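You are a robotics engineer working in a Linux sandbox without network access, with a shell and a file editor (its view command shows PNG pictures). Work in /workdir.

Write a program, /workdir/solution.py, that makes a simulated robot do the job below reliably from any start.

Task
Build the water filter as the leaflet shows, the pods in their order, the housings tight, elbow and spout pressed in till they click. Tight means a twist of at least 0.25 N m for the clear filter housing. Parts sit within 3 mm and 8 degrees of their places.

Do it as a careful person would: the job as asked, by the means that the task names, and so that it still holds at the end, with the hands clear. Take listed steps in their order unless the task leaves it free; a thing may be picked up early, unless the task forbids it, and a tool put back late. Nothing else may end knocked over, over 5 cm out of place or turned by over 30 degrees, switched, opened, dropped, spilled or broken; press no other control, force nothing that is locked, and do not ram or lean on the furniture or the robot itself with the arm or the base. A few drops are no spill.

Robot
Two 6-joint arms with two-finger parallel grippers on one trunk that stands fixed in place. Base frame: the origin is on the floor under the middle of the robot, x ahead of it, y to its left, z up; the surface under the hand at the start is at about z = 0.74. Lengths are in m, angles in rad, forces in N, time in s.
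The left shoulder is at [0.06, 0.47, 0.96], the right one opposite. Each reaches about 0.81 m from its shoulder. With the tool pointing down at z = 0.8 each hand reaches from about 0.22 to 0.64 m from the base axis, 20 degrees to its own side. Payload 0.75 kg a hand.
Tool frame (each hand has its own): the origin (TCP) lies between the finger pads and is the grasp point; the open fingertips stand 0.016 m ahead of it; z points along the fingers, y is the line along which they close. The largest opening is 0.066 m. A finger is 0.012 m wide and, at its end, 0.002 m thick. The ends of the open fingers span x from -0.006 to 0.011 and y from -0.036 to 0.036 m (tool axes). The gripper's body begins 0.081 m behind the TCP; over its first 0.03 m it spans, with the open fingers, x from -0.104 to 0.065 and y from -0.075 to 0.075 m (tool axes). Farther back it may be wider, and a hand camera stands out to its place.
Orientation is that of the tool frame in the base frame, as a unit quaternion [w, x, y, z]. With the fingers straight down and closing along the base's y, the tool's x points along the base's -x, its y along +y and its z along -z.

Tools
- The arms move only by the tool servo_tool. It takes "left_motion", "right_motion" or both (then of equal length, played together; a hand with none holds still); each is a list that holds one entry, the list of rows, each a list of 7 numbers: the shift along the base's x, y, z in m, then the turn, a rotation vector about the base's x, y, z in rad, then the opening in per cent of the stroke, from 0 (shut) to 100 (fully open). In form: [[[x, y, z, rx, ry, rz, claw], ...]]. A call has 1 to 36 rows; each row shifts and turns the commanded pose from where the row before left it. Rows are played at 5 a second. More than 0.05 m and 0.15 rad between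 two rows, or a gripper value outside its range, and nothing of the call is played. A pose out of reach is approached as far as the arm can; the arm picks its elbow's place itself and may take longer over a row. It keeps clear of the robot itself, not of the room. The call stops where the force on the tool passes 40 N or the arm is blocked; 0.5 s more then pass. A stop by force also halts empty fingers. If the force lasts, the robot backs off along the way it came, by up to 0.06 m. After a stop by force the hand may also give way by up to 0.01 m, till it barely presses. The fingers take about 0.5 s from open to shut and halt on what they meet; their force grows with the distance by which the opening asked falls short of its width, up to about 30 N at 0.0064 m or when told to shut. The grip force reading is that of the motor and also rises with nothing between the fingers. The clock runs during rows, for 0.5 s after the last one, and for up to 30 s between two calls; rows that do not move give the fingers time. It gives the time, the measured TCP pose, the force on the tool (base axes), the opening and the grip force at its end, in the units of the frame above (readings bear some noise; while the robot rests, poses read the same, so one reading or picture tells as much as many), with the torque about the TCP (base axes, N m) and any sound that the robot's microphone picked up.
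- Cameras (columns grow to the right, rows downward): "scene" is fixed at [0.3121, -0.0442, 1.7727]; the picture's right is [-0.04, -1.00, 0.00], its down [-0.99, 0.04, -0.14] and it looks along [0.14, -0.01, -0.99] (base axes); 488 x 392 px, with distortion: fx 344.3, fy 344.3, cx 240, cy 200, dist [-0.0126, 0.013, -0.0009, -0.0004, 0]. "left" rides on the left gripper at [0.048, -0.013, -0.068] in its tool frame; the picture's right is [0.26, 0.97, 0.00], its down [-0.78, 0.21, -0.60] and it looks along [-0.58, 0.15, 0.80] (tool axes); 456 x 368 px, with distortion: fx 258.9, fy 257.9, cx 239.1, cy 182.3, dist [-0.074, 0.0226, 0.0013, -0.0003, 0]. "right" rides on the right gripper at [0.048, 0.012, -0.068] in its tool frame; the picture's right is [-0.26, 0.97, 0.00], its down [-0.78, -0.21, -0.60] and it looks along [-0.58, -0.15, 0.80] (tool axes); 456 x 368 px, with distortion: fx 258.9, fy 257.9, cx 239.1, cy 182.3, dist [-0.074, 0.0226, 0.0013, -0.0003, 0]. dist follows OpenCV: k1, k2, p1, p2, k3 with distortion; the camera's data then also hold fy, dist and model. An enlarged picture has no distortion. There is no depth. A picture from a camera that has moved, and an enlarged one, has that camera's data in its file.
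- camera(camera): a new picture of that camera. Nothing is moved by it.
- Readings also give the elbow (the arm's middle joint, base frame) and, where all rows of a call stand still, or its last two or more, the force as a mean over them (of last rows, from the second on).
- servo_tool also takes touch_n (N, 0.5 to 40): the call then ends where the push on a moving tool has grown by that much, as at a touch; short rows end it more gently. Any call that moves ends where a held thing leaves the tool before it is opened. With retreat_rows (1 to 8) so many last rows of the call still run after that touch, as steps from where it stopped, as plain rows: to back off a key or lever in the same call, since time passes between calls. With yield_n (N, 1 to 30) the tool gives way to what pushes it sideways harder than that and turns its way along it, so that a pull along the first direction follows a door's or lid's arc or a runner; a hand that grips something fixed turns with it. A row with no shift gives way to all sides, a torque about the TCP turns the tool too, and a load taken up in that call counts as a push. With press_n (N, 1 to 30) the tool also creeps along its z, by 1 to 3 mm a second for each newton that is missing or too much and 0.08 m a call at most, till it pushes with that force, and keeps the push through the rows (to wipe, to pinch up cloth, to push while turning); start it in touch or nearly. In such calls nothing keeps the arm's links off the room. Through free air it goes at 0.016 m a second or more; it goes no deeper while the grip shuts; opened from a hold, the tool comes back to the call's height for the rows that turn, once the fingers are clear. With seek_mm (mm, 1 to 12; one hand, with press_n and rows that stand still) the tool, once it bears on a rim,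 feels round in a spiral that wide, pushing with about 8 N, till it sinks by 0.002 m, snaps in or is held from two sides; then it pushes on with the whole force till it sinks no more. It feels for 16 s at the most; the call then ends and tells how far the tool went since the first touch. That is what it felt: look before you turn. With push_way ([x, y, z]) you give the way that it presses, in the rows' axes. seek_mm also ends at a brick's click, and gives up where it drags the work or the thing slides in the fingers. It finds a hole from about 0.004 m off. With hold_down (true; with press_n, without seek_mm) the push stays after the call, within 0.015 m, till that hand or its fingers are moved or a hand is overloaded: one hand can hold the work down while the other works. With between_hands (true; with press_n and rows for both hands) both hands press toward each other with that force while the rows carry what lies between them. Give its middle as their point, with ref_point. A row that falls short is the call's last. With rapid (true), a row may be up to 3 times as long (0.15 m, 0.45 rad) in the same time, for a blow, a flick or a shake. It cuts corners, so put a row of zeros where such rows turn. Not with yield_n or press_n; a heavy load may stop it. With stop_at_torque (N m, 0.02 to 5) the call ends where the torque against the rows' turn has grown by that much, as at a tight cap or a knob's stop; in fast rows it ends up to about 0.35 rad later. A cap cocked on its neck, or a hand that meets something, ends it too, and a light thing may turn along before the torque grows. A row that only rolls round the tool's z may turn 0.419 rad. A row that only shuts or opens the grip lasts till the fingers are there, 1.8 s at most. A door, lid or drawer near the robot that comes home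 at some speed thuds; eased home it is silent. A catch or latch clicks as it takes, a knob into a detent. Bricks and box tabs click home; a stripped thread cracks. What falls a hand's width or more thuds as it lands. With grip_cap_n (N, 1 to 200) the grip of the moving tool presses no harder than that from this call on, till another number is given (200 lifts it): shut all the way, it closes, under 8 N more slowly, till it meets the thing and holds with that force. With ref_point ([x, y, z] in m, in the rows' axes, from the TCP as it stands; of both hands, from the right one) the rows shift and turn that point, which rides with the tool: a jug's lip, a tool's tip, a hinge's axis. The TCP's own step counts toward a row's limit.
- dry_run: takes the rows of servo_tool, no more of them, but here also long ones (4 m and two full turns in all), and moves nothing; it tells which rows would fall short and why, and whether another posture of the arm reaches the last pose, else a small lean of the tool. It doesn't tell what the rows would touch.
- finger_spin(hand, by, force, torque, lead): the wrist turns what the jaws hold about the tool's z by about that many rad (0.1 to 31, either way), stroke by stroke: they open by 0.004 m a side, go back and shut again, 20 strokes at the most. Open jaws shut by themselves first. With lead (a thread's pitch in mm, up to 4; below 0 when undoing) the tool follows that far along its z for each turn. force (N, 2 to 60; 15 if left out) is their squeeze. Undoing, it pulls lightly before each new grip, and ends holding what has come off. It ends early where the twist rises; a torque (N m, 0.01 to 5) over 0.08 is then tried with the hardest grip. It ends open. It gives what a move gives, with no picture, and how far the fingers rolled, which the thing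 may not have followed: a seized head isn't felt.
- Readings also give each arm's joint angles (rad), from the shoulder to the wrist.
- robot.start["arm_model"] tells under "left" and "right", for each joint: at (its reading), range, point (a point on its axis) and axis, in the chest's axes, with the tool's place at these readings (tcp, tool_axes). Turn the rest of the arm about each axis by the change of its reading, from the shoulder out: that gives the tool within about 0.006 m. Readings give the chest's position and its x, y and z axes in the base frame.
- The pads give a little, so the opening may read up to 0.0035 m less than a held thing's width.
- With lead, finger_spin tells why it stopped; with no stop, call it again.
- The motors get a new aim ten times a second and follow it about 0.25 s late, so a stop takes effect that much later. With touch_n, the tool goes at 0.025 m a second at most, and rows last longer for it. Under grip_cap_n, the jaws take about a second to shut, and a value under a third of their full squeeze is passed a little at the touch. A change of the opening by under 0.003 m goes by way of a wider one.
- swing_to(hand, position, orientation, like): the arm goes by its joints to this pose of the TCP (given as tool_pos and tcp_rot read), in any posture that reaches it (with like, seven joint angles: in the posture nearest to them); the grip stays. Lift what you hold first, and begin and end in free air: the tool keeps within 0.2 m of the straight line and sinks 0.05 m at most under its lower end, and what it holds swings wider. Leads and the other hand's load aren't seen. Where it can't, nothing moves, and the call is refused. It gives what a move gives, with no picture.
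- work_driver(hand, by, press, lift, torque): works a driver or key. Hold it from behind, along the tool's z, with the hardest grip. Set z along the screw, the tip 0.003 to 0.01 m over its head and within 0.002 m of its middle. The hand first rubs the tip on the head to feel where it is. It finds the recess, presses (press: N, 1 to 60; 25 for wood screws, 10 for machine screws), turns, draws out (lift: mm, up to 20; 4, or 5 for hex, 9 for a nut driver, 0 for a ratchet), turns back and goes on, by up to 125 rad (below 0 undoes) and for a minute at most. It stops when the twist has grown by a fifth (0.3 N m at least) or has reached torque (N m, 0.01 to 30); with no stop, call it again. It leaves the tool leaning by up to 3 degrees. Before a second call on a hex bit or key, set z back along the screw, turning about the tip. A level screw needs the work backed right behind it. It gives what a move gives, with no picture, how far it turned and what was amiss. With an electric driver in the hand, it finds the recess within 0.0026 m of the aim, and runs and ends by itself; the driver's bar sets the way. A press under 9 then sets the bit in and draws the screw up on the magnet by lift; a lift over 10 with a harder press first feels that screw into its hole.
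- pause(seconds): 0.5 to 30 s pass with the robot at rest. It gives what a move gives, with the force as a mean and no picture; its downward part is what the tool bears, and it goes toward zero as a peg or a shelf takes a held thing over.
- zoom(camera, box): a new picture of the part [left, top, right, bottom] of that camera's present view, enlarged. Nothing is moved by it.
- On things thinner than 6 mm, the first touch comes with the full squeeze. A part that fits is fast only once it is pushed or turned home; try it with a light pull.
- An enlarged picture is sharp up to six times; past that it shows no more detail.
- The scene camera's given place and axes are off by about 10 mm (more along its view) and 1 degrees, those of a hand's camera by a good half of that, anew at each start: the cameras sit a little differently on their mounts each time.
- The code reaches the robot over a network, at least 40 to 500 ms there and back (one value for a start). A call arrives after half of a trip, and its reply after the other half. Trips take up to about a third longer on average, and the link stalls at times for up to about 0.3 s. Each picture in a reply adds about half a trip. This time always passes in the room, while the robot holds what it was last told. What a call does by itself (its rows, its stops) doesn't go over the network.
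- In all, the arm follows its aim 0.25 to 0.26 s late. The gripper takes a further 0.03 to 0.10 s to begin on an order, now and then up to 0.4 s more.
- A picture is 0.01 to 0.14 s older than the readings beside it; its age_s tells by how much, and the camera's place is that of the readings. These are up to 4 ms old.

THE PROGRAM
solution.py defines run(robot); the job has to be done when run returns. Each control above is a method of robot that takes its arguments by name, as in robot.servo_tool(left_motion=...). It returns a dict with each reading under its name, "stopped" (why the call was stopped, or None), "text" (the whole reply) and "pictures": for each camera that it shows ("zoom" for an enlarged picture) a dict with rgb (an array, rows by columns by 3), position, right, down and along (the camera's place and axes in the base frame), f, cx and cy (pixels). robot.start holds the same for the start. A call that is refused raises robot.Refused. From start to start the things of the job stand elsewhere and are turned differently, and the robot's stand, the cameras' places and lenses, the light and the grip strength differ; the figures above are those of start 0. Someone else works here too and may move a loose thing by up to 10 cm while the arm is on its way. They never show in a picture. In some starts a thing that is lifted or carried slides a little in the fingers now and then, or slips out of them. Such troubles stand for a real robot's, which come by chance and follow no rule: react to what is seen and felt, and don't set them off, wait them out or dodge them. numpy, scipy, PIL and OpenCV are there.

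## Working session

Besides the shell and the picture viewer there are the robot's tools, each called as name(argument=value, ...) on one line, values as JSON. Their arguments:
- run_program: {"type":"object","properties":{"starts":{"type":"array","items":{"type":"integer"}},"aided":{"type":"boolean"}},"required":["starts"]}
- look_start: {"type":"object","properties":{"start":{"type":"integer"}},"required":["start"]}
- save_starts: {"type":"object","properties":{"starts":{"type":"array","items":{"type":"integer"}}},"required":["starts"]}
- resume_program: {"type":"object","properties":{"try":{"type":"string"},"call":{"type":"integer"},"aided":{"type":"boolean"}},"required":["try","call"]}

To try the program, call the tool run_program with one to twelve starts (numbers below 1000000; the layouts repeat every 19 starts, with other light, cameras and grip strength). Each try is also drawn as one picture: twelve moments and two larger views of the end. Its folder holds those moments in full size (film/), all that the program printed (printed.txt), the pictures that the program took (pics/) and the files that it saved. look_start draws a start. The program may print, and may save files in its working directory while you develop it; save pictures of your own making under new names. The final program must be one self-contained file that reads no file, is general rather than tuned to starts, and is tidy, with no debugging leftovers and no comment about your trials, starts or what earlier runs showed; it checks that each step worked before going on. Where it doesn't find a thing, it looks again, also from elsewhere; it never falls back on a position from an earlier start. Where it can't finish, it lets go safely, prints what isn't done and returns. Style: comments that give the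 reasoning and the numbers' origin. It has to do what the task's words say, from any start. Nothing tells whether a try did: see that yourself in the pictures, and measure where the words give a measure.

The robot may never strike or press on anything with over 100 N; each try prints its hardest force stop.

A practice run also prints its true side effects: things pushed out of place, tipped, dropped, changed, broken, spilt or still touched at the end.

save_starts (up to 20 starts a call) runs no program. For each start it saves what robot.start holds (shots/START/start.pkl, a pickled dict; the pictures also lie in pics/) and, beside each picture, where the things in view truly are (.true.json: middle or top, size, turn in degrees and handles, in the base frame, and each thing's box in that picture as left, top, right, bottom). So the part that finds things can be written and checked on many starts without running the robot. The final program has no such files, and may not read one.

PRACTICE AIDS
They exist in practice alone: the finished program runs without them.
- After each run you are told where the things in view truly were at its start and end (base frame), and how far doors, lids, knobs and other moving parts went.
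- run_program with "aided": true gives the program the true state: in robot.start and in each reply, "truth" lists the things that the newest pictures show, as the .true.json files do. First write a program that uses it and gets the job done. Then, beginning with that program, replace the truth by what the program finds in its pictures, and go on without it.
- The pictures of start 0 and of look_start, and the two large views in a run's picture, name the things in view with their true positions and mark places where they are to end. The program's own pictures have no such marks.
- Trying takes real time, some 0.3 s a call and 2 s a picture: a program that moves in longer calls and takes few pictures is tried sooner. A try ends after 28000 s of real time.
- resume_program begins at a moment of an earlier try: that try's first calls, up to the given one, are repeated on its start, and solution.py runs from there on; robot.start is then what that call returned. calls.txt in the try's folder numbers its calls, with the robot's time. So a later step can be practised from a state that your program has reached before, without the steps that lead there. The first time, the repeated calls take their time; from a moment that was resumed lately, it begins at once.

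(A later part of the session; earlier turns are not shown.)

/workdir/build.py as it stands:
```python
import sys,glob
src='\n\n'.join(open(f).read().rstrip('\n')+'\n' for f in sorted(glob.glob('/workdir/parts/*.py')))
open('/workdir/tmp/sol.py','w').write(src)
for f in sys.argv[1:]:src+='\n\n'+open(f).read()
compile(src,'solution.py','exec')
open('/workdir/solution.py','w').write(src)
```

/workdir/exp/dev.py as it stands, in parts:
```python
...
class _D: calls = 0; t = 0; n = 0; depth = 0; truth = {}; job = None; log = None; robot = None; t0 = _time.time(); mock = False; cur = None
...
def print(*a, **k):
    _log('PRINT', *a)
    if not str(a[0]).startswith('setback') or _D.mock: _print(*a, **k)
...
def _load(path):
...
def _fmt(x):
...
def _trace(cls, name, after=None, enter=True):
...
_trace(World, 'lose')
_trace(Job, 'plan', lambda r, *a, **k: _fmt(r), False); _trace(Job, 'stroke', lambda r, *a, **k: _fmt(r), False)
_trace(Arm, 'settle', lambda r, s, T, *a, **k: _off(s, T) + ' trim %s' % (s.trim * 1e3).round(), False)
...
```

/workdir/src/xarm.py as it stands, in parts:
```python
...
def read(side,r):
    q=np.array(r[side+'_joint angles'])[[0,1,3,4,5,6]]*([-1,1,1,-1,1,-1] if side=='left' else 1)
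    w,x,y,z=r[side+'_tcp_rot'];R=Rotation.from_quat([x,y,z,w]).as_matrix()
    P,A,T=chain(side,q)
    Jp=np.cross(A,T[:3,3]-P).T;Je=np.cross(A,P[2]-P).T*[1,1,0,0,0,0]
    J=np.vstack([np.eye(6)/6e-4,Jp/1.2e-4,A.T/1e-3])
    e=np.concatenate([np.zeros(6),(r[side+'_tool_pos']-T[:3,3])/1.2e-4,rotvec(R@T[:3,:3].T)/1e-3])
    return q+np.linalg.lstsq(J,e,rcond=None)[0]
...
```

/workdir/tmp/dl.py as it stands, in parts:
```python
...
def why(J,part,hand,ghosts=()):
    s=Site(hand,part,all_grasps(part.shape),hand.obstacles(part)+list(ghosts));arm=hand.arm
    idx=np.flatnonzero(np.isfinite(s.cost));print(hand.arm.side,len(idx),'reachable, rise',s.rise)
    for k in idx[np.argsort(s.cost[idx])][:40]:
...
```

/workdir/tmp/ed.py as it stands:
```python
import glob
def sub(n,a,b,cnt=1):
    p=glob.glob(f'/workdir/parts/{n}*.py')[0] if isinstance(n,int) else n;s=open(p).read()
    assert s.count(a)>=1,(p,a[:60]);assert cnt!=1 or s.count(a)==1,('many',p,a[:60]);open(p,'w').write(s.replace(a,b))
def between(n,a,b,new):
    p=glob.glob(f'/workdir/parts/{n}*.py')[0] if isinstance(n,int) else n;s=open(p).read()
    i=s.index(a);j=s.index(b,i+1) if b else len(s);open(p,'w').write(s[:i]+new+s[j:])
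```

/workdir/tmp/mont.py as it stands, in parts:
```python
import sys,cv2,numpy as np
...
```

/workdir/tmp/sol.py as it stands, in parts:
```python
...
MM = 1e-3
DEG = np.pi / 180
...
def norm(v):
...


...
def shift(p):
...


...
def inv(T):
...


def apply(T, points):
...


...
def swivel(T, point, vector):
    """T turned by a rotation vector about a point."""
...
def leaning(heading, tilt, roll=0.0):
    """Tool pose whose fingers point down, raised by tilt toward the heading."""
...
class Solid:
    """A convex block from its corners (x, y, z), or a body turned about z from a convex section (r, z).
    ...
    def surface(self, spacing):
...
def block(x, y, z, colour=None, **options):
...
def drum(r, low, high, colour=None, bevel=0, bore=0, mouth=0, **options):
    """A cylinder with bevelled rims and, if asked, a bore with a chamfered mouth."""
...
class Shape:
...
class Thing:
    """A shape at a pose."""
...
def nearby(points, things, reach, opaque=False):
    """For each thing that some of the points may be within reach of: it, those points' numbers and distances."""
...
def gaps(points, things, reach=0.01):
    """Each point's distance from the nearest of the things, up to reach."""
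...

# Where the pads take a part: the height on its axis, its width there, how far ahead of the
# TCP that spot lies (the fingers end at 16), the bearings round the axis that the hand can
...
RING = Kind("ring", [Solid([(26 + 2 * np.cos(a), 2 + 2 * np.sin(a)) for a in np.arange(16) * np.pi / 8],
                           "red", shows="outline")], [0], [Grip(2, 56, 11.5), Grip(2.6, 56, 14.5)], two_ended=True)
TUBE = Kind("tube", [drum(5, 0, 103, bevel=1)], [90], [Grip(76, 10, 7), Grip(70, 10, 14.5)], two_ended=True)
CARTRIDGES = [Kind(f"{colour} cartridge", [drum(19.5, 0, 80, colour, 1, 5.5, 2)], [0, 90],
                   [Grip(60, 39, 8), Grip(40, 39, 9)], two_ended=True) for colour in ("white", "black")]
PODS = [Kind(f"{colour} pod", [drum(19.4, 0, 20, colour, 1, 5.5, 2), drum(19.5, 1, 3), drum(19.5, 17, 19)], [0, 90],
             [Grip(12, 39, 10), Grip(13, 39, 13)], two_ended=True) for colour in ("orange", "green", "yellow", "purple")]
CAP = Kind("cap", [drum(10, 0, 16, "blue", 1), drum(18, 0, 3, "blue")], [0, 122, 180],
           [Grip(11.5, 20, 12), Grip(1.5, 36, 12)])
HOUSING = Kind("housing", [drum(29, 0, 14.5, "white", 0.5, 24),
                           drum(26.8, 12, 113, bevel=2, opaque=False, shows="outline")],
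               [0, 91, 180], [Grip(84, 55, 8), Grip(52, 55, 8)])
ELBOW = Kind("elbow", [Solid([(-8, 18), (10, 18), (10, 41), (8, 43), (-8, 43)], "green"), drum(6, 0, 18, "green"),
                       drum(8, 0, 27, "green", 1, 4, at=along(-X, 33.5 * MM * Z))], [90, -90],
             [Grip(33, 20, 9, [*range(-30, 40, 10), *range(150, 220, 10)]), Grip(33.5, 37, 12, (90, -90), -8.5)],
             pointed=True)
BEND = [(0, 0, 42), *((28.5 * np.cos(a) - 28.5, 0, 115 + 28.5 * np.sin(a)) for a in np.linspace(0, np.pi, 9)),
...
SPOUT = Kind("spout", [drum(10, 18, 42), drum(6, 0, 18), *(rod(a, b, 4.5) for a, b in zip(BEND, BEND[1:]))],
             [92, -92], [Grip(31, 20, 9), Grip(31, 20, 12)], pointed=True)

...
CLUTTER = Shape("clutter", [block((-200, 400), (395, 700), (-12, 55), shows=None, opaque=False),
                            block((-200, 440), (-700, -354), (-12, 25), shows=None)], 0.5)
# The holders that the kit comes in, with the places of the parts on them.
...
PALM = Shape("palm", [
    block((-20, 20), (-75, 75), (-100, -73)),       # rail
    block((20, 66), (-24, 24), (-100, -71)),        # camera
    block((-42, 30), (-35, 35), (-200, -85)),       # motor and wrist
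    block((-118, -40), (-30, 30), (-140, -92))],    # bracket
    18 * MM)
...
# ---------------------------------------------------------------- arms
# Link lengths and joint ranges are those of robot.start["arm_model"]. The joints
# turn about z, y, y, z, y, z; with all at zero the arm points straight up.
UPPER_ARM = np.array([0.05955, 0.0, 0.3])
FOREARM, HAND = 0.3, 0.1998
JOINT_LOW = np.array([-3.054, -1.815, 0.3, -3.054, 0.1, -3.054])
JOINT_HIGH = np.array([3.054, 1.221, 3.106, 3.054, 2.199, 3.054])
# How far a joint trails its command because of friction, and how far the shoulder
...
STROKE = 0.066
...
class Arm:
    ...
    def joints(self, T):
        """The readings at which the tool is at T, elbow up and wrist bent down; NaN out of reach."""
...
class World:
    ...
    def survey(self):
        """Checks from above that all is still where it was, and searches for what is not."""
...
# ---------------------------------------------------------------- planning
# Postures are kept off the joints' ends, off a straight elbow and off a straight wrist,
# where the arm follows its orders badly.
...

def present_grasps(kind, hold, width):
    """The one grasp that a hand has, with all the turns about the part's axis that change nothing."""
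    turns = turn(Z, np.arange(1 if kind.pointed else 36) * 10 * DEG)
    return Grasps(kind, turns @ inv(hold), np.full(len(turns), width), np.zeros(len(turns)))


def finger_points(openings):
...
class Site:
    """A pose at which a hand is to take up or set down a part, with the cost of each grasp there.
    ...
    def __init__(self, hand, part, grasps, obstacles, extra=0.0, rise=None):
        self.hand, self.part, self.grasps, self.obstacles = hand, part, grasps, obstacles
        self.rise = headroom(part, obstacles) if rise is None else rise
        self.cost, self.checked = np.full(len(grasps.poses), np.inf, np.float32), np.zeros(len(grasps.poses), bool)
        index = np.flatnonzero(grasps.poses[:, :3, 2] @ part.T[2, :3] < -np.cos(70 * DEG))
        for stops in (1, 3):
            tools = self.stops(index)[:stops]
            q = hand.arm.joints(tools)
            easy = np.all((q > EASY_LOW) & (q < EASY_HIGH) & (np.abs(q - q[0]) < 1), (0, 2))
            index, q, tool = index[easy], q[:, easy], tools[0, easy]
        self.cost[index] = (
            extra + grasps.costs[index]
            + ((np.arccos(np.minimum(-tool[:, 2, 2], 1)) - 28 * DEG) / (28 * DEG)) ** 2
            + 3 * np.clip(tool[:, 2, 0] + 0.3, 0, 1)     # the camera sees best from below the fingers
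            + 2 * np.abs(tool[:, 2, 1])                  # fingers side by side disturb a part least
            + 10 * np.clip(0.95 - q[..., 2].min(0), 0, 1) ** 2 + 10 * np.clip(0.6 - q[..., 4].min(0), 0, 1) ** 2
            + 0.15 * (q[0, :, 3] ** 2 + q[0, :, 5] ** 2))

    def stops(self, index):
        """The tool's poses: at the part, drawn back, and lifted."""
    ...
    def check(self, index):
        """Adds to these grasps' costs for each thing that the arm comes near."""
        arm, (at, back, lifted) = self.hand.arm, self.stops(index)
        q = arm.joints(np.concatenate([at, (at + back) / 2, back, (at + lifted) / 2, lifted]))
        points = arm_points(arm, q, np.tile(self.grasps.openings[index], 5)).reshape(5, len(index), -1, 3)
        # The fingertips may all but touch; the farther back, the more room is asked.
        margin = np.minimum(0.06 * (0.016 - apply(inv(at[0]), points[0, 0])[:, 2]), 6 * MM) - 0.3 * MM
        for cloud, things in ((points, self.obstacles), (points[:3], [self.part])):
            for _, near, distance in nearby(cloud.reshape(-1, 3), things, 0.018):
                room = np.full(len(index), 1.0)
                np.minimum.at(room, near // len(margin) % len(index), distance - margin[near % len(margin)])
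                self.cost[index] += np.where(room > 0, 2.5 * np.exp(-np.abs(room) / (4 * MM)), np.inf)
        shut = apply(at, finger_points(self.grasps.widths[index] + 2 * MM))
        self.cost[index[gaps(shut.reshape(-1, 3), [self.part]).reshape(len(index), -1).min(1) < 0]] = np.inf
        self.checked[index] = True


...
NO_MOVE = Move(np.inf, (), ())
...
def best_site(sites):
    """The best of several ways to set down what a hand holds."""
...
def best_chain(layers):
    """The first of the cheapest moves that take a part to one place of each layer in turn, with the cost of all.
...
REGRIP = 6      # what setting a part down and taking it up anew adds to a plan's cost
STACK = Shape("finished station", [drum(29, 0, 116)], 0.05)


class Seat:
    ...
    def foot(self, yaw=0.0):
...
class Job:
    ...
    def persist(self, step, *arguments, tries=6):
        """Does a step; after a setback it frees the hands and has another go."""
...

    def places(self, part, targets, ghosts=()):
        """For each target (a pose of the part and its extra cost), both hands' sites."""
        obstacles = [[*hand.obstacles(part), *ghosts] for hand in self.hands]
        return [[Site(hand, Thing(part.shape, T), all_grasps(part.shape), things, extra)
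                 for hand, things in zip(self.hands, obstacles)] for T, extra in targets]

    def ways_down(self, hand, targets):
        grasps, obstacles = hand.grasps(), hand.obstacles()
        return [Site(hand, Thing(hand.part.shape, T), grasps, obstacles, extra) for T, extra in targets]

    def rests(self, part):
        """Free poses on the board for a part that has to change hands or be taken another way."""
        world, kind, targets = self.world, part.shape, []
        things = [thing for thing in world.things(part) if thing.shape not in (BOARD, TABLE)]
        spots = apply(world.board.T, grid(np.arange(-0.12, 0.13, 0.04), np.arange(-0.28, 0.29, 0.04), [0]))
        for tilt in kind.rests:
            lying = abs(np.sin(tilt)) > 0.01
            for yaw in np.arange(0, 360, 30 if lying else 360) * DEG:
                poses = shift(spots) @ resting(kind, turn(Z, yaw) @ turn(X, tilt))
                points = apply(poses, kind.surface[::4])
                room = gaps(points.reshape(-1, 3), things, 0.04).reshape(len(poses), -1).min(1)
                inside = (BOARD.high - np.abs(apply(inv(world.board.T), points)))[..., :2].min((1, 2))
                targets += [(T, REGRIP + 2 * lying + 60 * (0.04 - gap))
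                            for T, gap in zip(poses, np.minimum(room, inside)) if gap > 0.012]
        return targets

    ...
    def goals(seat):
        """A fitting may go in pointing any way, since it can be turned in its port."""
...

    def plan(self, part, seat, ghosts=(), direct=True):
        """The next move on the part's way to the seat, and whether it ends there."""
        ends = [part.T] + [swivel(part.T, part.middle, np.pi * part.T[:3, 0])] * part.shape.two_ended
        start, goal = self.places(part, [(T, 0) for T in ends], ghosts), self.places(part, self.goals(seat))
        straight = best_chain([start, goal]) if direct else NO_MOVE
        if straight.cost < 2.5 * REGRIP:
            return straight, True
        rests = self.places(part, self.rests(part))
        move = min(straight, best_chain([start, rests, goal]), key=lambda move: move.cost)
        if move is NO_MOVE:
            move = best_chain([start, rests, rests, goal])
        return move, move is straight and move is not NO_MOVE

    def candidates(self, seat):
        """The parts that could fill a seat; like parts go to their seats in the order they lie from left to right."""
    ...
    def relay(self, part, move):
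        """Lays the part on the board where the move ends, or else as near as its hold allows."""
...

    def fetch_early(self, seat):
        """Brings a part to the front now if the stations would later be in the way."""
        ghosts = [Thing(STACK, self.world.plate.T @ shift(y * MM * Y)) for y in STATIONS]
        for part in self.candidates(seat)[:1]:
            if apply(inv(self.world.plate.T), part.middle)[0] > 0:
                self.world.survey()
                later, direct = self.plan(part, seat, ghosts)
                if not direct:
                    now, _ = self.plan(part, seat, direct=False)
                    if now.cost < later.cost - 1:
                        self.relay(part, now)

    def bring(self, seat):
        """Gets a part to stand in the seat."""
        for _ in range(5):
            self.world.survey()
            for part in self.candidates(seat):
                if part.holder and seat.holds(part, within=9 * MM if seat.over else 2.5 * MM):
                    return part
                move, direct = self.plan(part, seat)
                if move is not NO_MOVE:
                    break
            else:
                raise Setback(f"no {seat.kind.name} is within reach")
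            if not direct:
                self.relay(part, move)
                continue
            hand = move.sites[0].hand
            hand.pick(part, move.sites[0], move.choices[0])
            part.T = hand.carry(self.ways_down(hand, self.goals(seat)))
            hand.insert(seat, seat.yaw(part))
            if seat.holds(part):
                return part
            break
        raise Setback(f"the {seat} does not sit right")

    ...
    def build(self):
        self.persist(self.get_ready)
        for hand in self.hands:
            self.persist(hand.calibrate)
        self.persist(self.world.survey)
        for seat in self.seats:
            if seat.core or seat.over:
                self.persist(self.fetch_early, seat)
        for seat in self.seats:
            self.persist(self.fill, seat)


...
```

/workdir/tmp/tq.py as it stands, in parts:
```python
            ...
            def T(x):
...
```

```bash
cd /workdir
cat > tmp/p1.py <<'E'
exec(open('/workdir/tmp/ed.py').read())
between(60,'# Postures are kept','def present_grasps','''# Plans keep clear of the joints' ends, of a straight elbow and of a straight wrist.
EASY_LOW = np.array([-2.0, -1.2, 0.45, -2.85, 0.17, -2.85])
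EASY_HIGH = np.array([2.0, 1.212, 2.8, 2.85, 2.08, 2.85])
PAD = 3 * MM * X     # the fingertips' middle is this far off the tool's axis


class Grasps:
    """Ways to hold a part, as tool poses in its frame. Runs of `alike` differ only by a turn about its axis."""

    def __init__(self, kind, poses, widths, costs):
        self.poses, self.widths, self.costs = poses, widths, costs
        self.alike = 1 if kind.pointed else 36
        self.openings = np.minimum(widths + 0.018, STROKE)
        # How far back the hand must be for its fingertips to clear the part by 2 cm.
        x, _, z = np.moveaxis(apply(inv(poses), kind.surface[::3]), -1, 0)
        self.backs = np.maximum(0.036 - np.where(np.abs(x) < 0.025, z, 0).min(1), 0.04)


def crowding(distance, margin):
    """What it costs to come that near to something: little beyond the margin, ever more within it."""
    room = np.maximum(distance, -MM) - margin
    return np.where(distance > 0, 2.5 * np.exp(-room / (4 * MM)) + (np.minimum(room, 0) / (1.2 * MM)) ** 2, np.inf)


@cache
def all_grasps(kind):
    poses, widths, costs = [], [], []
    for grip in kind.grips:
        for pitch in grip.pitches:
            ring = (shift(MM * (grip.height * Z + grip.aside * X)) @ leaning(np.array(grip.bearings) * DEG, pitch * DEG)
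                    @ shift(-PAD - grip.ahead * MM * Z))
            for run in np.split(ring, len(ring) if kind.pointed else 1):
                fingers, palm = (gaps(apply(run[0], points), [Thing(kind, np.eye(4))], 0.03).min()
                                 for points in (finger_points((grip.width + 2) * MM)[0], PALM.surface))
                if fingers > 0 and palm > 4 * MM:
                    poses += list(run)
                    widths += [grip.width * MM] * len(run)
                    costs += [grip.cost + crowding(palm, 6 * MM)] * len(run)
    return Grasps(kind, np.array(poses), np.array(widths), np.array(costs))


''')
sub(60,'''            + 10 * np.clip(0.95 - q[..., 2].min(0), 0, 1) ** 2 + 10 * np.clip(0.6 - q[..., 4].min(0), 0, 1) ** 2
            + 0.15''','''            # The arm follows its orders badly when stretched out or with a straight wrist.
            + 10 * np.clip(0.95 - q[..., 2].min(0), 0, 1) ** 2 + 40 * np.clip(0.6 - q[..., 4].min(0), 0, 1) ** 3
            + 600 * np.clip(q[0, :, 1] - 1.12, 0, 1) ** 2 + 0.15''')
between(60,'        # The fingertips may all but touch','        self.checked[index] = True','''        # The fingertips may all but touch; the farther back, the more room is asked.
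        margin = np.minimum(0.06 * (0.016 - apply(inv(at[0]), points[0, 0])[:, 2]), 6 * MM)
        for _, near, distance in nearby(points.reshape(-1, 3), self.obstacles, 0.018):
            cost = np.zeros(len(index))
            np.maximum.at(cost, near // len(margin) % len(index), crowding(distance + 0.3 * MM, margin[near % len(margin)]))
            self.cost[index] += cost
''')
between(25,'# Where the pads take a part','RING =','''# Where the pads take a part, in mm: the height on its axis, its width there and how far ahead
# of the TCP that spot lies (the fingers end at 16). cost marks the less secure grips; the
# fingertip ones are for parts at the edge of the reach. pitches are the angles between the
# fingers and the axis, bearings the sides that the hand can come from, and aside is how
# far the spot is off the axis.
Grip = namedtuple("Grip", "height width ahead cost pitches bearings aside",
                  defaults=(0, [*range(-150, 0, 10), *range(0, 120, 5), *range(120, 190, 10)], range(0, 360, 10), 0))

''')
sub(25,'[Grip(2, 56, 11.5), Grip(2.6, 56, 14.5)]','[Grip(2, 56, 11.5), Grip(2.6, 56, 14.5, 3)]')
sub(25,'[Grip(76, 10, 7), Grip(70, 10, 14.5)]','[Grip(76, 10, 7), Grip(70, 10, 14.5, 3)]')
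sub(25,'[Grip(60, 39, 8), Grip(40, 39, 9)]','[Grip(60, 39, 8), Grip(40, 39, 9, 1), Grip(69, 39, 11, 4)]')
sub(25,'''[Grip(12, 39, 10), Grip(13, 39, 13)], two_ended=True) for colour in''','''[Grip(12, 39, 10), Grip(15, 39, 12.5, 3)], two_ended=True)
        for colour in''')
sub(25,'[Grip(11.5, 20, 12), Grip(1.5, 36, 12)]','[Grip(11.5, 20, 12), Grip(1.5, 36, 12, 3), Grip(13, 20, 13, 3, range(24, 48))]')
sub(25,'[Grip(84, 55, 8), Grip(52, 55, 8)]','[Grip(84, 55, 8), Grip(56, 55, 9, 1), Grip(40, 55, 11, 4)]')
sub(25,'''[Grip(33, 20, 9, [*range(-30, 40, 10), *range(150, 220, 10)]), Grip(33.5, 37, 12, (90, -90), -8.5)],
             pointed''','''[Grip(33, 20, 9, bearings=[*range(-30, 40, 10), *range(150, 220, 10)]),
              Grip(33.5, 37, 12, 1.5, bearings=(90, -90), aside=-8.5)], pointed''')
sub(25,'Grip(31, 20, 12)]','Grip(31, 20, 12, 1.5)]')
sub(25,'''    block((20, 66), (-24, 24), (-100, -71)),        # camera
''','''    Solid([(x, y, z) for x, z in ((20, -100), (20, -88), (53, -70), (57, -70), (66, -83), (54, -94))
           for y in (-24, 24)]),                    # camera
''')
sub(40,'''# Link lengths and joint ranges are those of robot.start["arm_model"]. The joints
# turn about z, y, y, z, y, z; with all at zero the arm points straight up.''','''# Link lengths and joint ranges are those of robot.start["arm_model"], cut down to elbow up
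# and wrist bent down; the shoulder sags a little past its range. The joints turn about
# z, y, y, z, y, z, and with all at zero the arm points straight up.''')
sub(40,'[3.054, 1.221,','[3.054, 1.24,')
sub(40,'0.3, -3.054, 0.1,','0.3, -3.054, 0.07,')
sub(80,'''STACK = Shape("finished station", [drum(29, 0, 116)], 0.05)
''','')
between(80,'    def places(','    def ways_down','''    def places(self, part, targets, until=None):
        """For each target (a pose of the part and its extra cost), both hands' sites.

        With until, the table is taken as it will be when that seat's turn has come.
        """
        earlier = [seat for seat in self.seats[:self.seats.index(until) if until else 0] if not seat.part]
        gone = [other for other in self.world.parts
                if not other.done and other.shape is not part.shape and any(seat.kind is other.shape for seat in earlier)]
        obstacles = [hand.obstacles(part, *gone) + [Thing(seat.kind, seat.foot()) for seat in earlier] for hand in self.hands]
        return [[Site(hand, Thing(part.shape, T), all_grasps(part.shape), things, extra)
                 for hand, things in zip(self.hands, obstacles)] for T, extra in targets]

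''')
between(80,'    def plan(','        if straight.cost < 2.5','''    def plan(self, part, seat, early=False):
        """The next move on the part's way to the seat, and whether it ends there; an early move never does."""
        ends = [part.T] + [swivel(part.T, part.middle, np.pi * part.T[:3, 0])] * part.shape.two_ended
        start = self.places(part, [(T, 0) for T in ends], None if early else seat)
        goal = self.places(part, self.goals(seat), seat)
        straight = NO_MOVE if early else best_chain([start, goal])
''')
between(80,'        ghosts = [Thing(STACK','    def bring','''        for part in self.candidates(seat)[:1]:
            if apply(inv(self.world.plate.T), part.middle)[0] > 0:
                later, _ = self.plan(part, seat)
                now, _ = self.plan(part, seat, early=True) if later.cost > 2.5 * REGRIP else (NO_MOVE, False)
                if now.cost < later.cost - 1:
                    self.relay(part, now)

''')
sub(25,'block((-200, 440), (-700, -354), (-12, 25), shows=None)','block((-200, 440), (-700, -354), (-12, 25), shows=None)')
E
python tmp/p1.py; python build.py exp/dev.py; python tmp/tr.py
```

```text
0 cap@[674. -98. 748.] t0 rel [113. -61.] d 716 32.0 alone 32.0 32.0 hd46 tl40 q[ 0.5  1.2  0.7  0.3  0.6 -0.5]]
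0 housing@[722.  72. 795.] t55 rel [162. 109.] d 755 10.3 alone 9.8 9.8 hd-44 tl54 q[-0.5  1.2  0.8 -0.7  0.3  0.3]]
4 purple pod@[ 713. -316.  750.] t0 rel [ 125. -223.] d 679 inf alone 2.2 2.2 hd19 tl30 q[ 0.2  1.1  0.8  0.1  0.7 -0.2]]
4 housing@[731. 140. 801.] t39 rel [140. 233.] d 749 6.7 alone 5.9 5.9 hd-11 tl62 q[-0.5  1.2  0.8  1.3  0.3 -1.6]]
6 yellow pod@[ 621. -240.  756.] t29 rel [  88. -216.] d 620 17.1 alone 2.5 2.5 hd-11 tl16 q[ 0.4  1.1  0.8 -0.2  1.   0.5]]
6 cap@[626.  76. 753.] t22 rel [ 92. 100.] d 714 15.5 alone 15.5 15.5 hd-43 tl39 q[-0.6  1.2  0.7 -0.1  0.6 -0.1]]
9 black cartridge@[688.  35. 780.] t0 rel [129.  75.] d 751 6.2 alone 5.6 5.6 hd-43 tl55 q[-0.5  1.2  0.7 -0.5  0.3  0.6]]
10 orange pod@[ 674. -251.  750.] t0 rel [ 108. -217.] d 639 14.1 alone 1.2 1.2 hd10 tl20 q[ 0.4  1.1  0.9 -0.   0.9  0.3]]
13 housing@[685.  32. 795.] t55 rel [154.  81.] d 765 inf alone inf NO_MOVE
15 orange pod@[ 656. -296.  750.] t0 rel [ 107. -268.] d 621 7.2 alone 3.0 3.0 hd-4 tl15 q[ 0.3  1.1  0.9 -0.1  1.   0.5]]
16 orange pod@[ 634. -119.  748.] t1 rel [ 99. -95.] d 679 9.2 alone 9.2 9.2 hd19 tl25 q[ 0.5  1.2  0.6 -0.1  0.9  0.3]]
17 cap@[652. 133. 748.] t0 rel [104. 274.] d 679 inf alone 1.3 1.3 hd-14 tl35 q[-0.6  1.1  0.9  0.4  0.6 -0.5]]
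17 black cartridge@[ 675. -117.  759.] t90 rel [127.  24.] d 709 inf alone inf NO_MOVE
```

View /workdir/tmp/mock/s12.png

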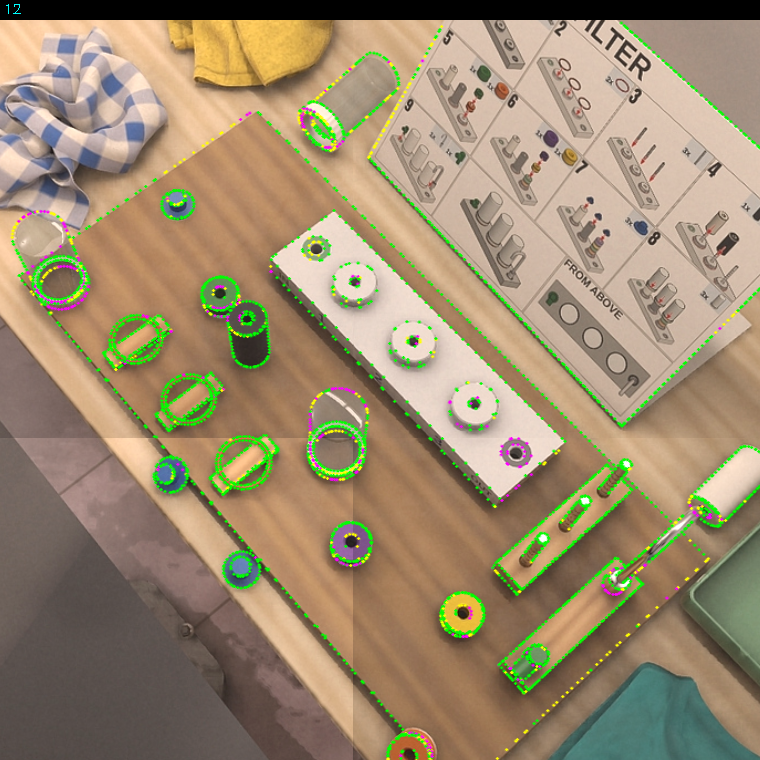

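```bash
cd /workdir; cat > tmp/mockall.sh <<'E'
cd /workdir; for s in ${@:-0 1 2 3 4 5 6 7 8 9 10 11 12 13 14 15 16 17 18}; do [ -f tmp/mock/ck$s.pkl ] && echo $s; done | xargs -P2 -I{} sh -c 'python tmp/mock.py tmp/mock/ck{}.pkl {} 2>&1 | cut -c1-110 | uniq | tail -4 | sed "s/^/[{}] /"'
E
time sh tmp/mockall.sh
```

```text
[0] 0 20 seats 4 relays 568 calls 1435 s sim, 28 s cpu 156 MB
[1] 1 20 seats 3 relays 556 calls 1398 s sim, 29 s cpu 174 MB
[3] 3 20 seats 1 relays 538 calls 1347 s sim, 14 s cpu 157 MB
[2] 2 20 seats 2 relays 526 calls 1352 s sim, 17 s cpu 155 MB
[4] 4 20 seats 3 relays 597 calls 1469 s sim, 20 s cpu 155 MB
[5] 5 20 seats 4 relays 645 calls 1544 s sim, 25 s cpu 165 MB
[6] 6 20 seats 3 relays 571 calls 1415 s sim, 24 s cpu 166 MB
[8] 8 20 seats 2 relays 532 calls 1345 s sim, 19 s cpu 150 MB
[10] 10 20 seats 2 relays 523 calls 1319 s sim, 17 s cpu 158 MB
[9] 9 20 seats 3 relays 542 calls 1378 s sim, 23 s cpu 161 MB
[11] setback: no cap is within reach
[11] not done: cap at station 3, housing at station 2, housing at station 1, housing at station 3, elbow, spout
[11] 11 14 seats 0 relays 172 calls 417 s sim, 15 s cpu 151 MB
[12] setback: no free way
[12] not done: white cartridge at station 1, black cartridge at station 2, orange pod at station 3, green pod at st
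[12] 12 6 seats 0 relays 71 calls 172 s sim, 12 s cpu 128 MB
[13] setback: no housing is within reach
[13] not done: housing at station 3, elbow, spout
[13] 13 17 seats 0 relays 387 calls 985 s sim, 15 s cpu 150 MB
[14] 14 20 seats 3 relays 609 calls 1465 s sim, 23 s cpu 167 MB
[15] 15 20 seats 1 relays 532 calls 1334 s sim, 16 s cpu 157 MB
[16] 16 20 seats 2 relays 528 calls 1362 s sim, 38 s cpu 168 MB
[17] setback: no cap is within reach
[17] not done: cap at station 3, housing at station 2, housing at station 1, housing at station 3, elbow, spout
[17] 17 14 seats 1 relays 187 calls 461 s sim, 48 s cpu 162 MB
[18] 18 20 seats 3 relays 510 calls 1298 s sim, 22 s cpu 139 MB
real	3m27.212s
user	6m42.479s
sys	0m2.581s
```

```bash
cd /workdir; for s in 11 17; do echo == $s; grep -E "plan|relay|PRINT" tmp/mock/$s.txt | grep -vE "ring@|tube@" | cut -c1-215; done; grep -E "plan|PRINT|travel" tmp/mock/12.txt | tail -6 | cut -c1-215
```

```text
== 11
   2    3.0 plan -> left c0.4 [housing@[602. 262. 809.] t0 c0.0 hd-24 tl30 q[-0.3  0.6  1.4 -0.1  0.6  0.2]] [housing@[533.  46. 848.] t0 c0.4 hd-40 tl30 q[-0.7  0.8  1.1 -0.   0.8  0. ]] True (0c 0.2s)
   2    3.0 plan -> left c16.3 [housing@[650. 174. 797.] t0 c1.3 hd-25 tl30 q[-0.4  1.   0.9 -0.   0.8  0. ]] [housing@[442.  39. 808.] t0 c7.4 hd-50 tl30 q[-0.8  0.6  1.5 -0.1  0.5  0.2]] False (0c 0.7s)
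   2    3.0 plan -> left c16.3 [housing@[650. 174. 797.] t0 c1.3 hd-25 tl30 q[-0.4  1.   0.9 -0.   0.8  0. ]] [housing@[442.  39. 808.] t0 c7.4 hd-50 tl30 q[-0.8  0.6  1.5 -0.1  0.5  0.2]] False (0c 0.6s)
  71  174.8  plan -> right c3.2 [white cartridge@[ 411. -272.  792.] t0 c1.6 hd-63 tl50 q[ 0.9  0.7  1.6 -0.8  1.3  2.4]] [white cartridge@[533.  46. 836.] t0 c1.6 hd30 tl50 q[ 0.9  1.   0.9 -0.6  0.5  0.8]] True (0
  85  214.2  plan -> right c0.3 [black cartridge@[395.  93. 792.] t0 c0.1 hd63 tl35 q[ 1.   0.9  1.   0.1  0.6 -0.1]] [black cartridge@[532. -44. 836.] t0 c0.2 hd30 tl35 q[ 0.8  0.8  1.1 -0.2  0.6  0.4]] True (0c 0.
  98  245.8  plan -> right c2.0 [orange pod@[ 363. -201.  762.] t0 c1.4 hd88 tl25 q[ 0.6  0.5  2.   0.8  0.5 -1.6]] [orange pod@[ 531. -134.  806.] t0 c0.6 hd40 tl25 q[ 0.6  0.7  1.3  0.1  0.6 -0.1]] True (0c 0.2s)
 111  275.0  plan -> right c1.1 [green pod@[423. -43. 762.] t0 c0.9 hd61 tl25 q[ 0.8  0.8  1.4  0.2  0.5 -0.4]] [green pod@[ 531. -134.  826.] t0 c0.2 hd40 tl25 q[ 0.6  0.7  1.3  0.1  0.7 -0.1]] True (0c 0.2s)
 124  303.6  plan -> right c2.0 [yellow pod@[ 285. -354.  762.] t0 c1.8 hd94 tl20 q[ 0.2  0.2  2.5  0.8  0.5 -2.1]] [yellow pod@[ 531. -134.  846.] t0 c0.3 hd40 tl20 q[ 0.6  0.7  1.2  0.   0.9 -0.1]] True (0c 0.2s)
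 137  331.2  plan -> right c1.3 [purple pod@[ 382. -116.  762.] t0 c1.0 hd21 tl20 q[ 0.9  0.6  1.7 -0.3  0.5  0.8]] [purple pod@[ 531. -134.  866.] t0 c0.3 hd40 tl20 q[ 0.6  0.7  1.1  0.   0.9 -0.1]] True (0c 0.2s)
 150  359.2  plan -> left c1.3 [cap@[ 314. -110.  760.] t0 c0.7 hd-62 tl30 q[-1.1  0.9  1.2  0.   0.5 -0.1]] [cap@[533.  46. 884.] t0 c0.6 hd-40 tl30 q[-0.7  0.7  1.1 -0.   0.8  0. ]] True (0c 0.1s)
 161  386.4  plan -> right c2.1 [cap@[ 254. -132.  753.] t19 c1.4 hd177 tl16 q[ 0.9  0.6  1.7  0.3  1.  -2.3]] [cap@[532. -44. 884.] t0 c0.7 hd40 tl35 q[ 0.7  0.7  1.1 -0.   0.7  0.1]] True (0c 0.1s)
 172  417.4  plan -> NO_MOVE False (0c 4.3s)
 172  417.4 PRINT setback: no cap is within reach
 172  417.4  plan -> NO_MOVE False (0c 4.0s)
 172  417.4 PRINT setback: no cap is within reach
 172  417.4 PRINT not done: cap at station 3, housing at station 2, housing at station 1, housing at station 3, elbow, spout
== 17
   2    3.2 plan -> right c12.9 [white cartridge@[ 668. -266.  758.] t91 c8.5 hd21 tl28 q[ 0.3  0.9  1.3  0.1  0.5 -2.7]] [white cartridge@[548. -51. 836.] t0 c4.4 hd20 tl65 q[ 0.9  0.7  1.5 -1.9  0.5  2.3]] True (0
   2    3.2 plan -> right c84.4 [black cartridge@[ 675. -117.  759.] t90 c78.2 hd20 tl33 q[ 0.6  1.1  0.9 -0.2  0.6 -2.2]] [black cartridge@[ 548. -141.  836.] t0 c6.2 hd-10 tl60 q[ 0.9  0.7  1.5 -1.3  0.8  2.1]] Tr
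   2    3.2 plan -> right c28.2 [black cartridge@[ 675. -117.  759.] t90 c10.6 hd25 tl29 q[ 0.6  1.2  0.6 -0.   0.8 -2.3]] [black cartridge@[337. 140. 792.] t0 c10.5 hd50 tl65 q[ 1.2  0.9  1.4 -2.1  0.4  2.4]] False
   2    3.2 relay  black cartridge@[ 675. -117.  759.] t90 right c28.2 [black cartridge@[ 675. -117.  759.] t90 c10.6 hd25 tl29 q[ 0.6  1.2  0.6 -0.   0.8 -2.3]] [black cartridge@[337. 140. 792.] t0 c10.5 hd50 tl65 
  14   40.2 plan -> NO_MOVE False (0c 3.0s)
  14   40.2 plan -> NO_MOVE False (0c 3.3s)
  14   40.2 plan -> right c15.1 [cap@[ 645. -181.  748.] t0 c14.5 hd55 tl20 q[ 0.4  1.2  0.6  0.3  1.  -0.6]] [cap@[ 548. -141.  884.] t0 c0.6 hd40 tl20 q[ 0.6  0.6  1.2  0.1  1.  -0.1]] True (0c 3.8s)
  14   40.2 plan -> right c17.2 [cap@[ 645. -181.  748.] t0 c1.9 hd15 tl20 q[ 0.5  1.1  0.7 -0.1  0.9  0.3]] [cap@[ 457. -140.  760.] t0 c7.4 hd30 tl20 q[ 0.7  0.6  1.7 -0.1  0.5  0.4]] False (0c 3.7s)
  83  205.8  plan -> right c12.9 [white cartridge@[ 668. -266.  758.] t91 c8.5 hd21 tl28 q[ 0.3  0.9  1.3  0.1  0.5 -2.7]] [white cartridge@[548. -51. 836.] t0 c4.4 hd20 tl65 q[ 0.9  0.7  1.5 -1.9  0.5  2.3]] True (
  99  248.8  plan -> right c0.3 [black cartridge@[337. 140. 791.] t0 c0.2 hd70 tl30 q[ 1.1  1.   0.8  0.1  0.8 -0. ]] [black cartridge@[ 548. -141.  836.] t0 c0.1 hd30 tl30 q[ 0.6  0.6  1.4 -0.   0.6  0.2]] True (0c
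 112  282.2  plan -> right c2.1 [orange pod@[ 431. -298.  762.] t0 c1.4 hd84 tl25 q[ 0.2  0.5  2.   0.8  0.6 -1.8]] [orange pod@[ 549. -231.  806.] t0 c0.6 hd40 tl25 q[ 0.4  0.6  1.6  0.3  0.5 -0.4]] True (0c 0.3s)
 125  309.8  plan -> right c1.5 [green pod@[ 379. -220.  762.] t0 c1.3 hd90 tl20 q[ 0.5  0.5  2.   0.6  0.5 -1.5]] [green pod@[ 549. -231.  826.] t0 c0.3 hd30 tl20 q[ 0.5  0.6  1.5  0.1  0.7 -0. ]] True (0c 0.2s)
 138  338.0  plan -> right c3.1 [yellow pod@[ 281. -358.  763.] t35 c2.6 hd-77 tl19 q[ 0.7  0.3  2.4 -0.4  0.7 -2.4]] [yellow pod@[ 549. -231.  846.] t0 c0.5 hd0 tl35 q[ 0.6  0.5  1.7 -0.6  0.5  1.2]] True (0c 0.2s)
 152  378.2  plan -> right c1.7 [purple pod@[ 428. -361.  762.] t0 c1.4 hd-30 tl20 q[ 0.5  0.4  2.2 -0.6  0.5  1.6]] [purple pod@[ 549. -231.  866.] t0 c0.3 hd30 tl20 q[ 0.5  0.5  1.5  0.1  0.8 -0. ]] True (0c 0.2s)
 165  407.6  plan -> NO_MOVE False (0c 5.2s)
 165  407.6  plan -> right c16.7 [cap@[ 645. -181.  748.] t0 c14.5 hd55 tl20 q[ 0.4  1.2  0.6  0.3  1.  -0.6]] [cap@[548. -51. 884.] t0 c2.2 hd40 tl20 q[0.7 0.9 0.7 0.  1.2 0.1]] True (0c 4.8s)
 176  434.8  plan -> NO_MOVE False (0c 4.8s)
 176  434.8  plan -> right c1.9 [cap@[ 295. -223.  760.] t0 c1.2 hd115 tl20 q[ 0.6  0.4  2.2  0.7  0.6 -1.8]] [cap@[ 548. -141.  884.] t0 c0.6 hd40 tl20 q[ 0.6  0.6  1.2  0.1  1.  -0.1]] True (0c 0.1s)
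 187  461.0  plan -> NO_MOVE False (0c 4.6s)
 187  461.0 PRINT setback: no cap is within reach
 187  461.0  plan -> NO_MOVE False (0c 5.4s)
 187  461.0 PRINT setback: no cap is within reach
 187  461.0 PRINT not done: cap at station 3, housing at station 2, housing at station 1, housing at station 3, elbow, spout
  71  172.4 travel -> off [0. 0. 0.] 0.0deg q [-0.3 -0.4  2.4  0.8  1.1 -1.7] (1c 0.0s)
  71  172.4  plan -> right c21.3 [white cartridge@[ 691. -424.  759.] t90 c14.5 hd-14 tl31 q[ 0.2  0.9  1.2 -0.4  0.6  0.3]] [white cartridge@[544. -20. 836.] t0 c6.8 hd20 tl60 q[ 0.9  0.9  1.2 -1.5  0.5 -1.4]] True
  71  172.4 PRINT setback: no free way
  71  172.4  plan -> right c21.3 [white cartridge@[ 691. -424.  759.] t90 c14.5 hd-14 tl31 q[ 0.2  0.9  1.2 -0.4  0.6  0.3]] [white cartridge@[544. -20. 836.] t0 c6.8 hd20 tl60 q[ 0.9  0.9  1.2 -1.5  0.5 -1.4]] True
  71  172.4 PRINT setback: no free way
  71  172.4 PRINT not done: white cartridge at station 1, black cartridge at station 2, orange pod at station 3, green pod at station 3, yellow pod at station 3, purple pod at station 3, cap at station 1, cap at sta
```

```bash
cd /workdir; python tmp/mont.py tmp/m.png 3 0.62 tmp/mock/s11.png tmp/mock/s13.png tmp/mock/s17.png
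```

```text
(no output)
```

View /workdir/tmp/m.png

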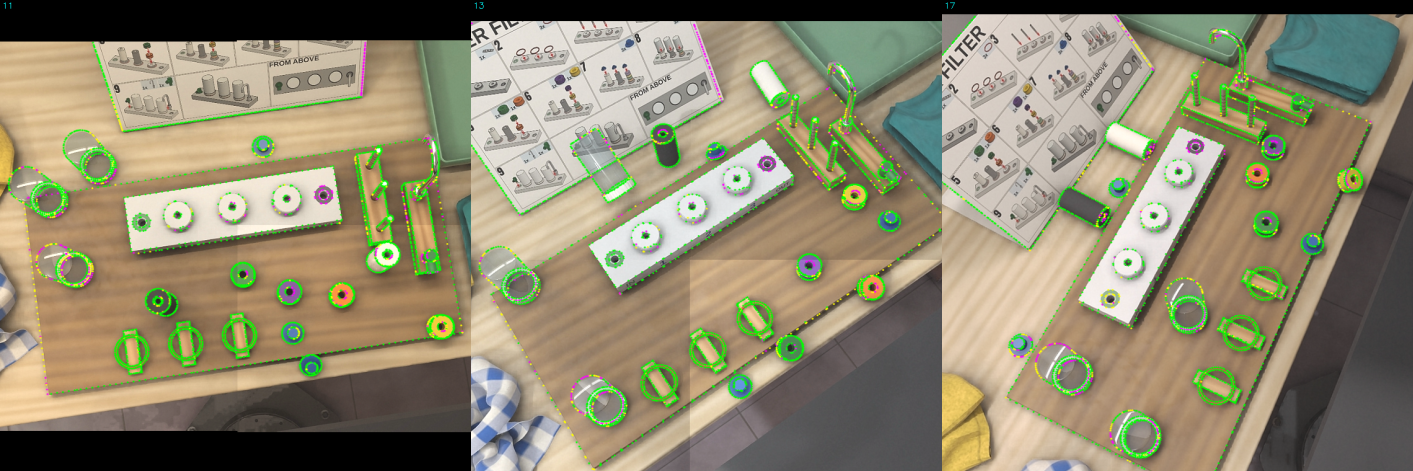

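```bash
cd /workdir; cat > tmp/p1.py <<'E'
exec(open('/workdir/tmp/ed.py').read())
between(80,'    def places(','    def ways_down','''    def places(self, part, targets=None, without=(), added=()):
        """For each target (a pose of the part and its extra cost; else where it lies), both hands' sites."""
        if targets is None:
            targets = [(part.T, 0)] + [(swivel(part.T, part.middle, np.pi * part.T[:3, 0]), 0)] * part.shape.two_ended
        obstacles = [[*hand.obstacles(part, *without), *added] for hand in self.hands]
        return [[Site(hand, Thing(part.shape, T), all_grasps(part.shape), things, extra)
                 for hand, things in zip(self.hands, obstacles)] for T, extra in targets]

    def access(self, part, **changes):
        """The cost of the easiest grasp of the part where it lies."""
        return best_site(sum(self.places(part, **changes), [])).cost

''')
between(80,'    def plan(','        if straight.cost < 2.5','''    def plan(self, part, seats, direct=True):
        """The next move on the part's way to one of the seats, and whether it ends there."""
        start, goal = self.places(part), self.places(part, [goal for seat in seats for goal in self.goals(seat)])
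        straight = best_chain([start, goal]) if direct else NO_MOVE
''')
between(80,'    def fetch_early','    def bring','''    def move_aside(self, part):
        move, _ = self.plan(part, [seat for seat in self.seats if seat.kind is part.shape and not seat.part], direct=False)
        if move is not NO_MOVE:
            self.relay(part, move)

    def uncover(self, part):
        """Moves a neighbour aside if that makes the part much easier to get at."""
        saving = self.access(part) - 2 * REGRIP
        for other in self.world.parts:
            if saving > 0 and other is not part and not other.holder and norm(other.middle - part.middle) < 0.16:
                if self.access(part, without=[other]) + self.access(other) < saving:
                    return self.move_aside(other)

    def fetch_early(self):
        """Brings to the front what would be hard to get at behind the growing filter."""
        self.world.survey()
        kinds = [seat.kind for seat in self.seats]
        for part in sorted((part for part in self.world.parts if not part.holder), key=self.access):
            earlier = self.seats[:kinds.index(part.shape) + kinds.count(part.shape) - 1]
            used = [other for other in self.world.parts if other.shape in kinds[:kinds.index(part.shape)]]
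            later = self.access(part, without=used, added=[Thing(seat.kind, seat.foot()) for seat in earlier])
            if later > REGRIP:
                if later > 2 * REGRIP:
                    self.uncover(part)
                if self.access(part) + REGRIP < later:
                    self.move_aside(part)

''')
sub(80,'''                move, direct = self.plan(part, seat)
                if move''','''                self.uncover(part)
                move, direct = self.plan(part, [seat])
                if move''')
sub(80,'''        self.persist(self.world.survey)
        for seat in self.seats:
            if seat.core or seat.over:
                self.persist(self.fetch_early, seat)
''','''        self.persist(self.fetch_early)
''')
sub(80,'np.arange(-0.12, 0.13, 0.04), np.arange(-0.28, 0.29, 0.04)','np.arange(-0.12, 0.09, 0.04), np.arange(-0.28, 0.33, 0.04)')
sub('exp/dev.py',"_trace(Job, 'plan',","_trace(Job, 'access', lambda r, s, p, **k: _fmt(p) + ' %s %.1f' % (list(k), r), False); _trace(Job, 'plan',")
E
python tmp/p1.py; python build.py exp/dev.py; sh tmp/mockall.sh 11 17
cat > tmp/tw.py <<'E'
exec(open('/workdir/tmp/dl.py').read())
np.set_printoptions(precision=2)
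J=_D.job=_load('tmp/mock/ck13.pkl');W=J.world
p=[p for p in W.parts if p.shape is HOUSING and p.tilt>.5][0];h=J.hands[0]
s=Site(h,p,all_grasps(HOUSING),h.obstacles(p));i=np.arange(len(s.cost));T=s.stops(i);q=h.arm.joints(T);print(s.rise,p.T)
for k in np.flatnonzero((q[0,:,1]<1.225)&(T[0,:,2,2]<-.3)):print(k,'tl %.0f up %.2f side %.2f'%(np.arccos(-T[0,k,2,2])/DEG,T[0,k,2,0],T[0,k,2,1]),q[0,k],q[1,k,3:5],q[2,k,2:5],s.cost[k])
why(J,p,h)
E
python tmp/tw.py | cut -c1-220 | head -50
```

```text
[11] setback: no cap is within reach
[11] not done: cap at station 3, housing at station 2, housing at station 1, housing at station 3, elbow, spout
[11] 11 14 seats 0 relays 172 calls 417 s sim, 18 s cpu 152 MB
[17] setback: no free way
[17] 17 20 seats 2 relays 519 calls 1321 s sim, 32 s cpu 162 MB
0.030000000000000002 [[-0.14 -0.55  0.82  0.64]
 [ 0.98 -0.19  0.04  0.03]
 [ 0.14  0.81  0.57  0.76]
 [ 0.    0.    0.    1.  ]]
3245 tl 71 up 0.85 side 0.42 [-0.68  1.22  0.9   2.42  0.28  0.28] [2.7  0.47] [0.95 2.34 0.26] inf
3280 tl 67 up 0.75 side 0.53 [-0.59  1.19  0.9  -2.33  0.14 -1.27] [-2.7   0.32] [ 0.94 -2.16  0.12] inf
3281 tl 62 up 0.78 side 0.42 [-0.64  1.19  0.85  1.32  0.08  1.39] [2.69 0.18] [0.89 1.   0.1 ] inf
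3316 tl 59 up 0.67 side 0.53 [-0.56  1.21  0.77 -0.89  0.26 -2.7 ] [-1.54  0.23] [ 0.8  -0.79  0.28] 17.353224
3317 tl 53 up 0.68 side 0.42 [-0.61  1.21  0.7  -0.02  0.3   2.74] [-0.16  0.13] [ 0.73 -0.01  0.34] inf
4414 tl 59 up -0.67 side -0.53 [-0.55  1.22  0.73 -0.83  0.28  0.38] [-1.46  0.24] [ 0.76 -0.74  0.31] inf
4415 tl 53 up -0.68 side -0.42 [-0.61  1.22  0.66 -0.03  0.32 -0.39] [-0.16  0.15] [ 0.69 -0.02  0.36] inf
4450 tl 63 up -0.71 side -0.53 [-0.57  1.2   0.83 -1.29  0.16  0.84] [-2.15  0.23] [ 0.86 -1.1   0.17] inf
4451 tl 57 up -0.73 side -0.42 [-0.62  1.19  0.77  0.2   0.17 -0.62] [1.4  0.02] [0.79 0.18 0.21] inf
4486 tl 67 up -0.75 side -0.53 [-0.59  1.19  0.89 -2.23  0.13  1.77] [-2.67  0.3 ] [ 0.93 -2.03  0.11] inf
4487 tl 62 up -0.78 side -0.42 [-0.64  1.18  0.84  1.13  0.08 -1.56] [2.65 0.15] [0.87 0.86 0.11] inf
4522 tl 71 up -0.78 side -0.53 [-0.6   1.2   0.93 -2.87  0.21  2.4 ] [-2.95  0.42] [ 0.97 -2.84  0.18] inf
4523 tl 66 up -0.81 side -0.42 [-0.66  1.19  0.88  2.15  0.15 -2.58] [2.69 0.3 ] [0.92 1.95 0.14] inf
4559 tl 71 up -0.85 side -0.42 [-0.67  1.21  0.9   2.4   0.27 -2.84] [2.7  0.46] [0.94 2.32 0.25] inf
left 1 reachable, rise 0.030000000000000002
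3316 hd -45 tl 59 up 0.7 [-0.56  1.21  0.77 -0.89  0.26 -2.7 ] [('base plate', -14, 0, [-118, 15, -92]), ('board', -2, 0, [-118, -30, -92]), ('table', 2, 0, [-118, -30, -92])]
```

```bash
cd /workdir; cat > tmp/p1.py <<'E'
exec(open('/workdir/tmp/ed.py').read())
sub(25,'Grip(40, 55, 11, 4)]','Grip(28, 55, 11, 4)]')
E
python tmp/p1.py; python build.py exp/dev.py; python tmp/tw.py | cut -c1-220 | grep -A8 reachable; grep -E "access.*cap@\[ 640|plan.*cap@\[ 640|NO_MOVE" tmp/mock/11.txt | cut -c1-200; grep -B6 "no free" tmp/mock/17.txt | cut -c1-250
```

```text
left 5 reachable, rise 0.030000000000000002
4018 hd -45 tl 59 up -0.7 [-0.56  1.19  0.82 -0.98  0.24  0.54] [('base plate', -9, 0, [66, 24, -83])]
4092 hd -20 tl 58 up -0.8 [-0.7   1.2   0.78  1.1   0.32 -1.49] [('base plate', -10, 0, [66, 24, -83])]
4128 hd -18 tl 63 up -0.8 [-0.72  1.21  0.83  1.51  0.33 -1.9 ] [('base plate', -15, 0, [66, 8, -83])]
3282 hd -20 tl 58 up 0.8 [-0.71  1.2   0.8   1.15  0.31  1.6 ] [('base plate', -15, 2, [-118, -18, -102]), ('board', -6, 0, [-118, 30, -92]), ('table', -12, 0, [-118, -30, -92])]
3316 hd -45 tl 59 up 0.7 [-0.57  1.18  0.85 -1.05  0.23 -2.53] [('base plate', -15, 0, [-71, -30, -92]), ('board', -6, 0, [-102, -30, -92]), ('table', -5, 0, [-118, -30, -92])]
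 172  417.4  access -> cap@[ 640. -112.  748.] t0 [] inf (0c 0.5s)
 172  417.4  plan -> NO_MOVE False (0c 4.7s)
 172  417.4  access -> cap@[ 640. -112.  748.] t0 [] inf (0c 0.5s)
 172  417.4  plan -> NO_MOVE False (0c 4.7s)
  87  211.8  pick R black cartridge@[ 675. -117.  759.] t90  
  87  211.8   reach_for R black cartridge@[ 675. -117.  759.] t90  
  88  218.6    travel -> off [0. 0. 0.] 0.0deg q [ 0.6  0.9  1.1 -0.2  0.6 -2.2] (1c 0.0s)
  89  220.8    settle -> off [-0.  0.  0.] 0.0deg trim [0. 0. 0. 0. 0. 0.] (1c 0.0s)
  90  222.6    advance -> off [-0. -0. -0.] 0.0deg F [0. 0. 0.] (1c 0.0s)
  91  223.8   grip -> w 38.0 (1c 0.0s)
  92  225.4 PRINT setback: no free way
```

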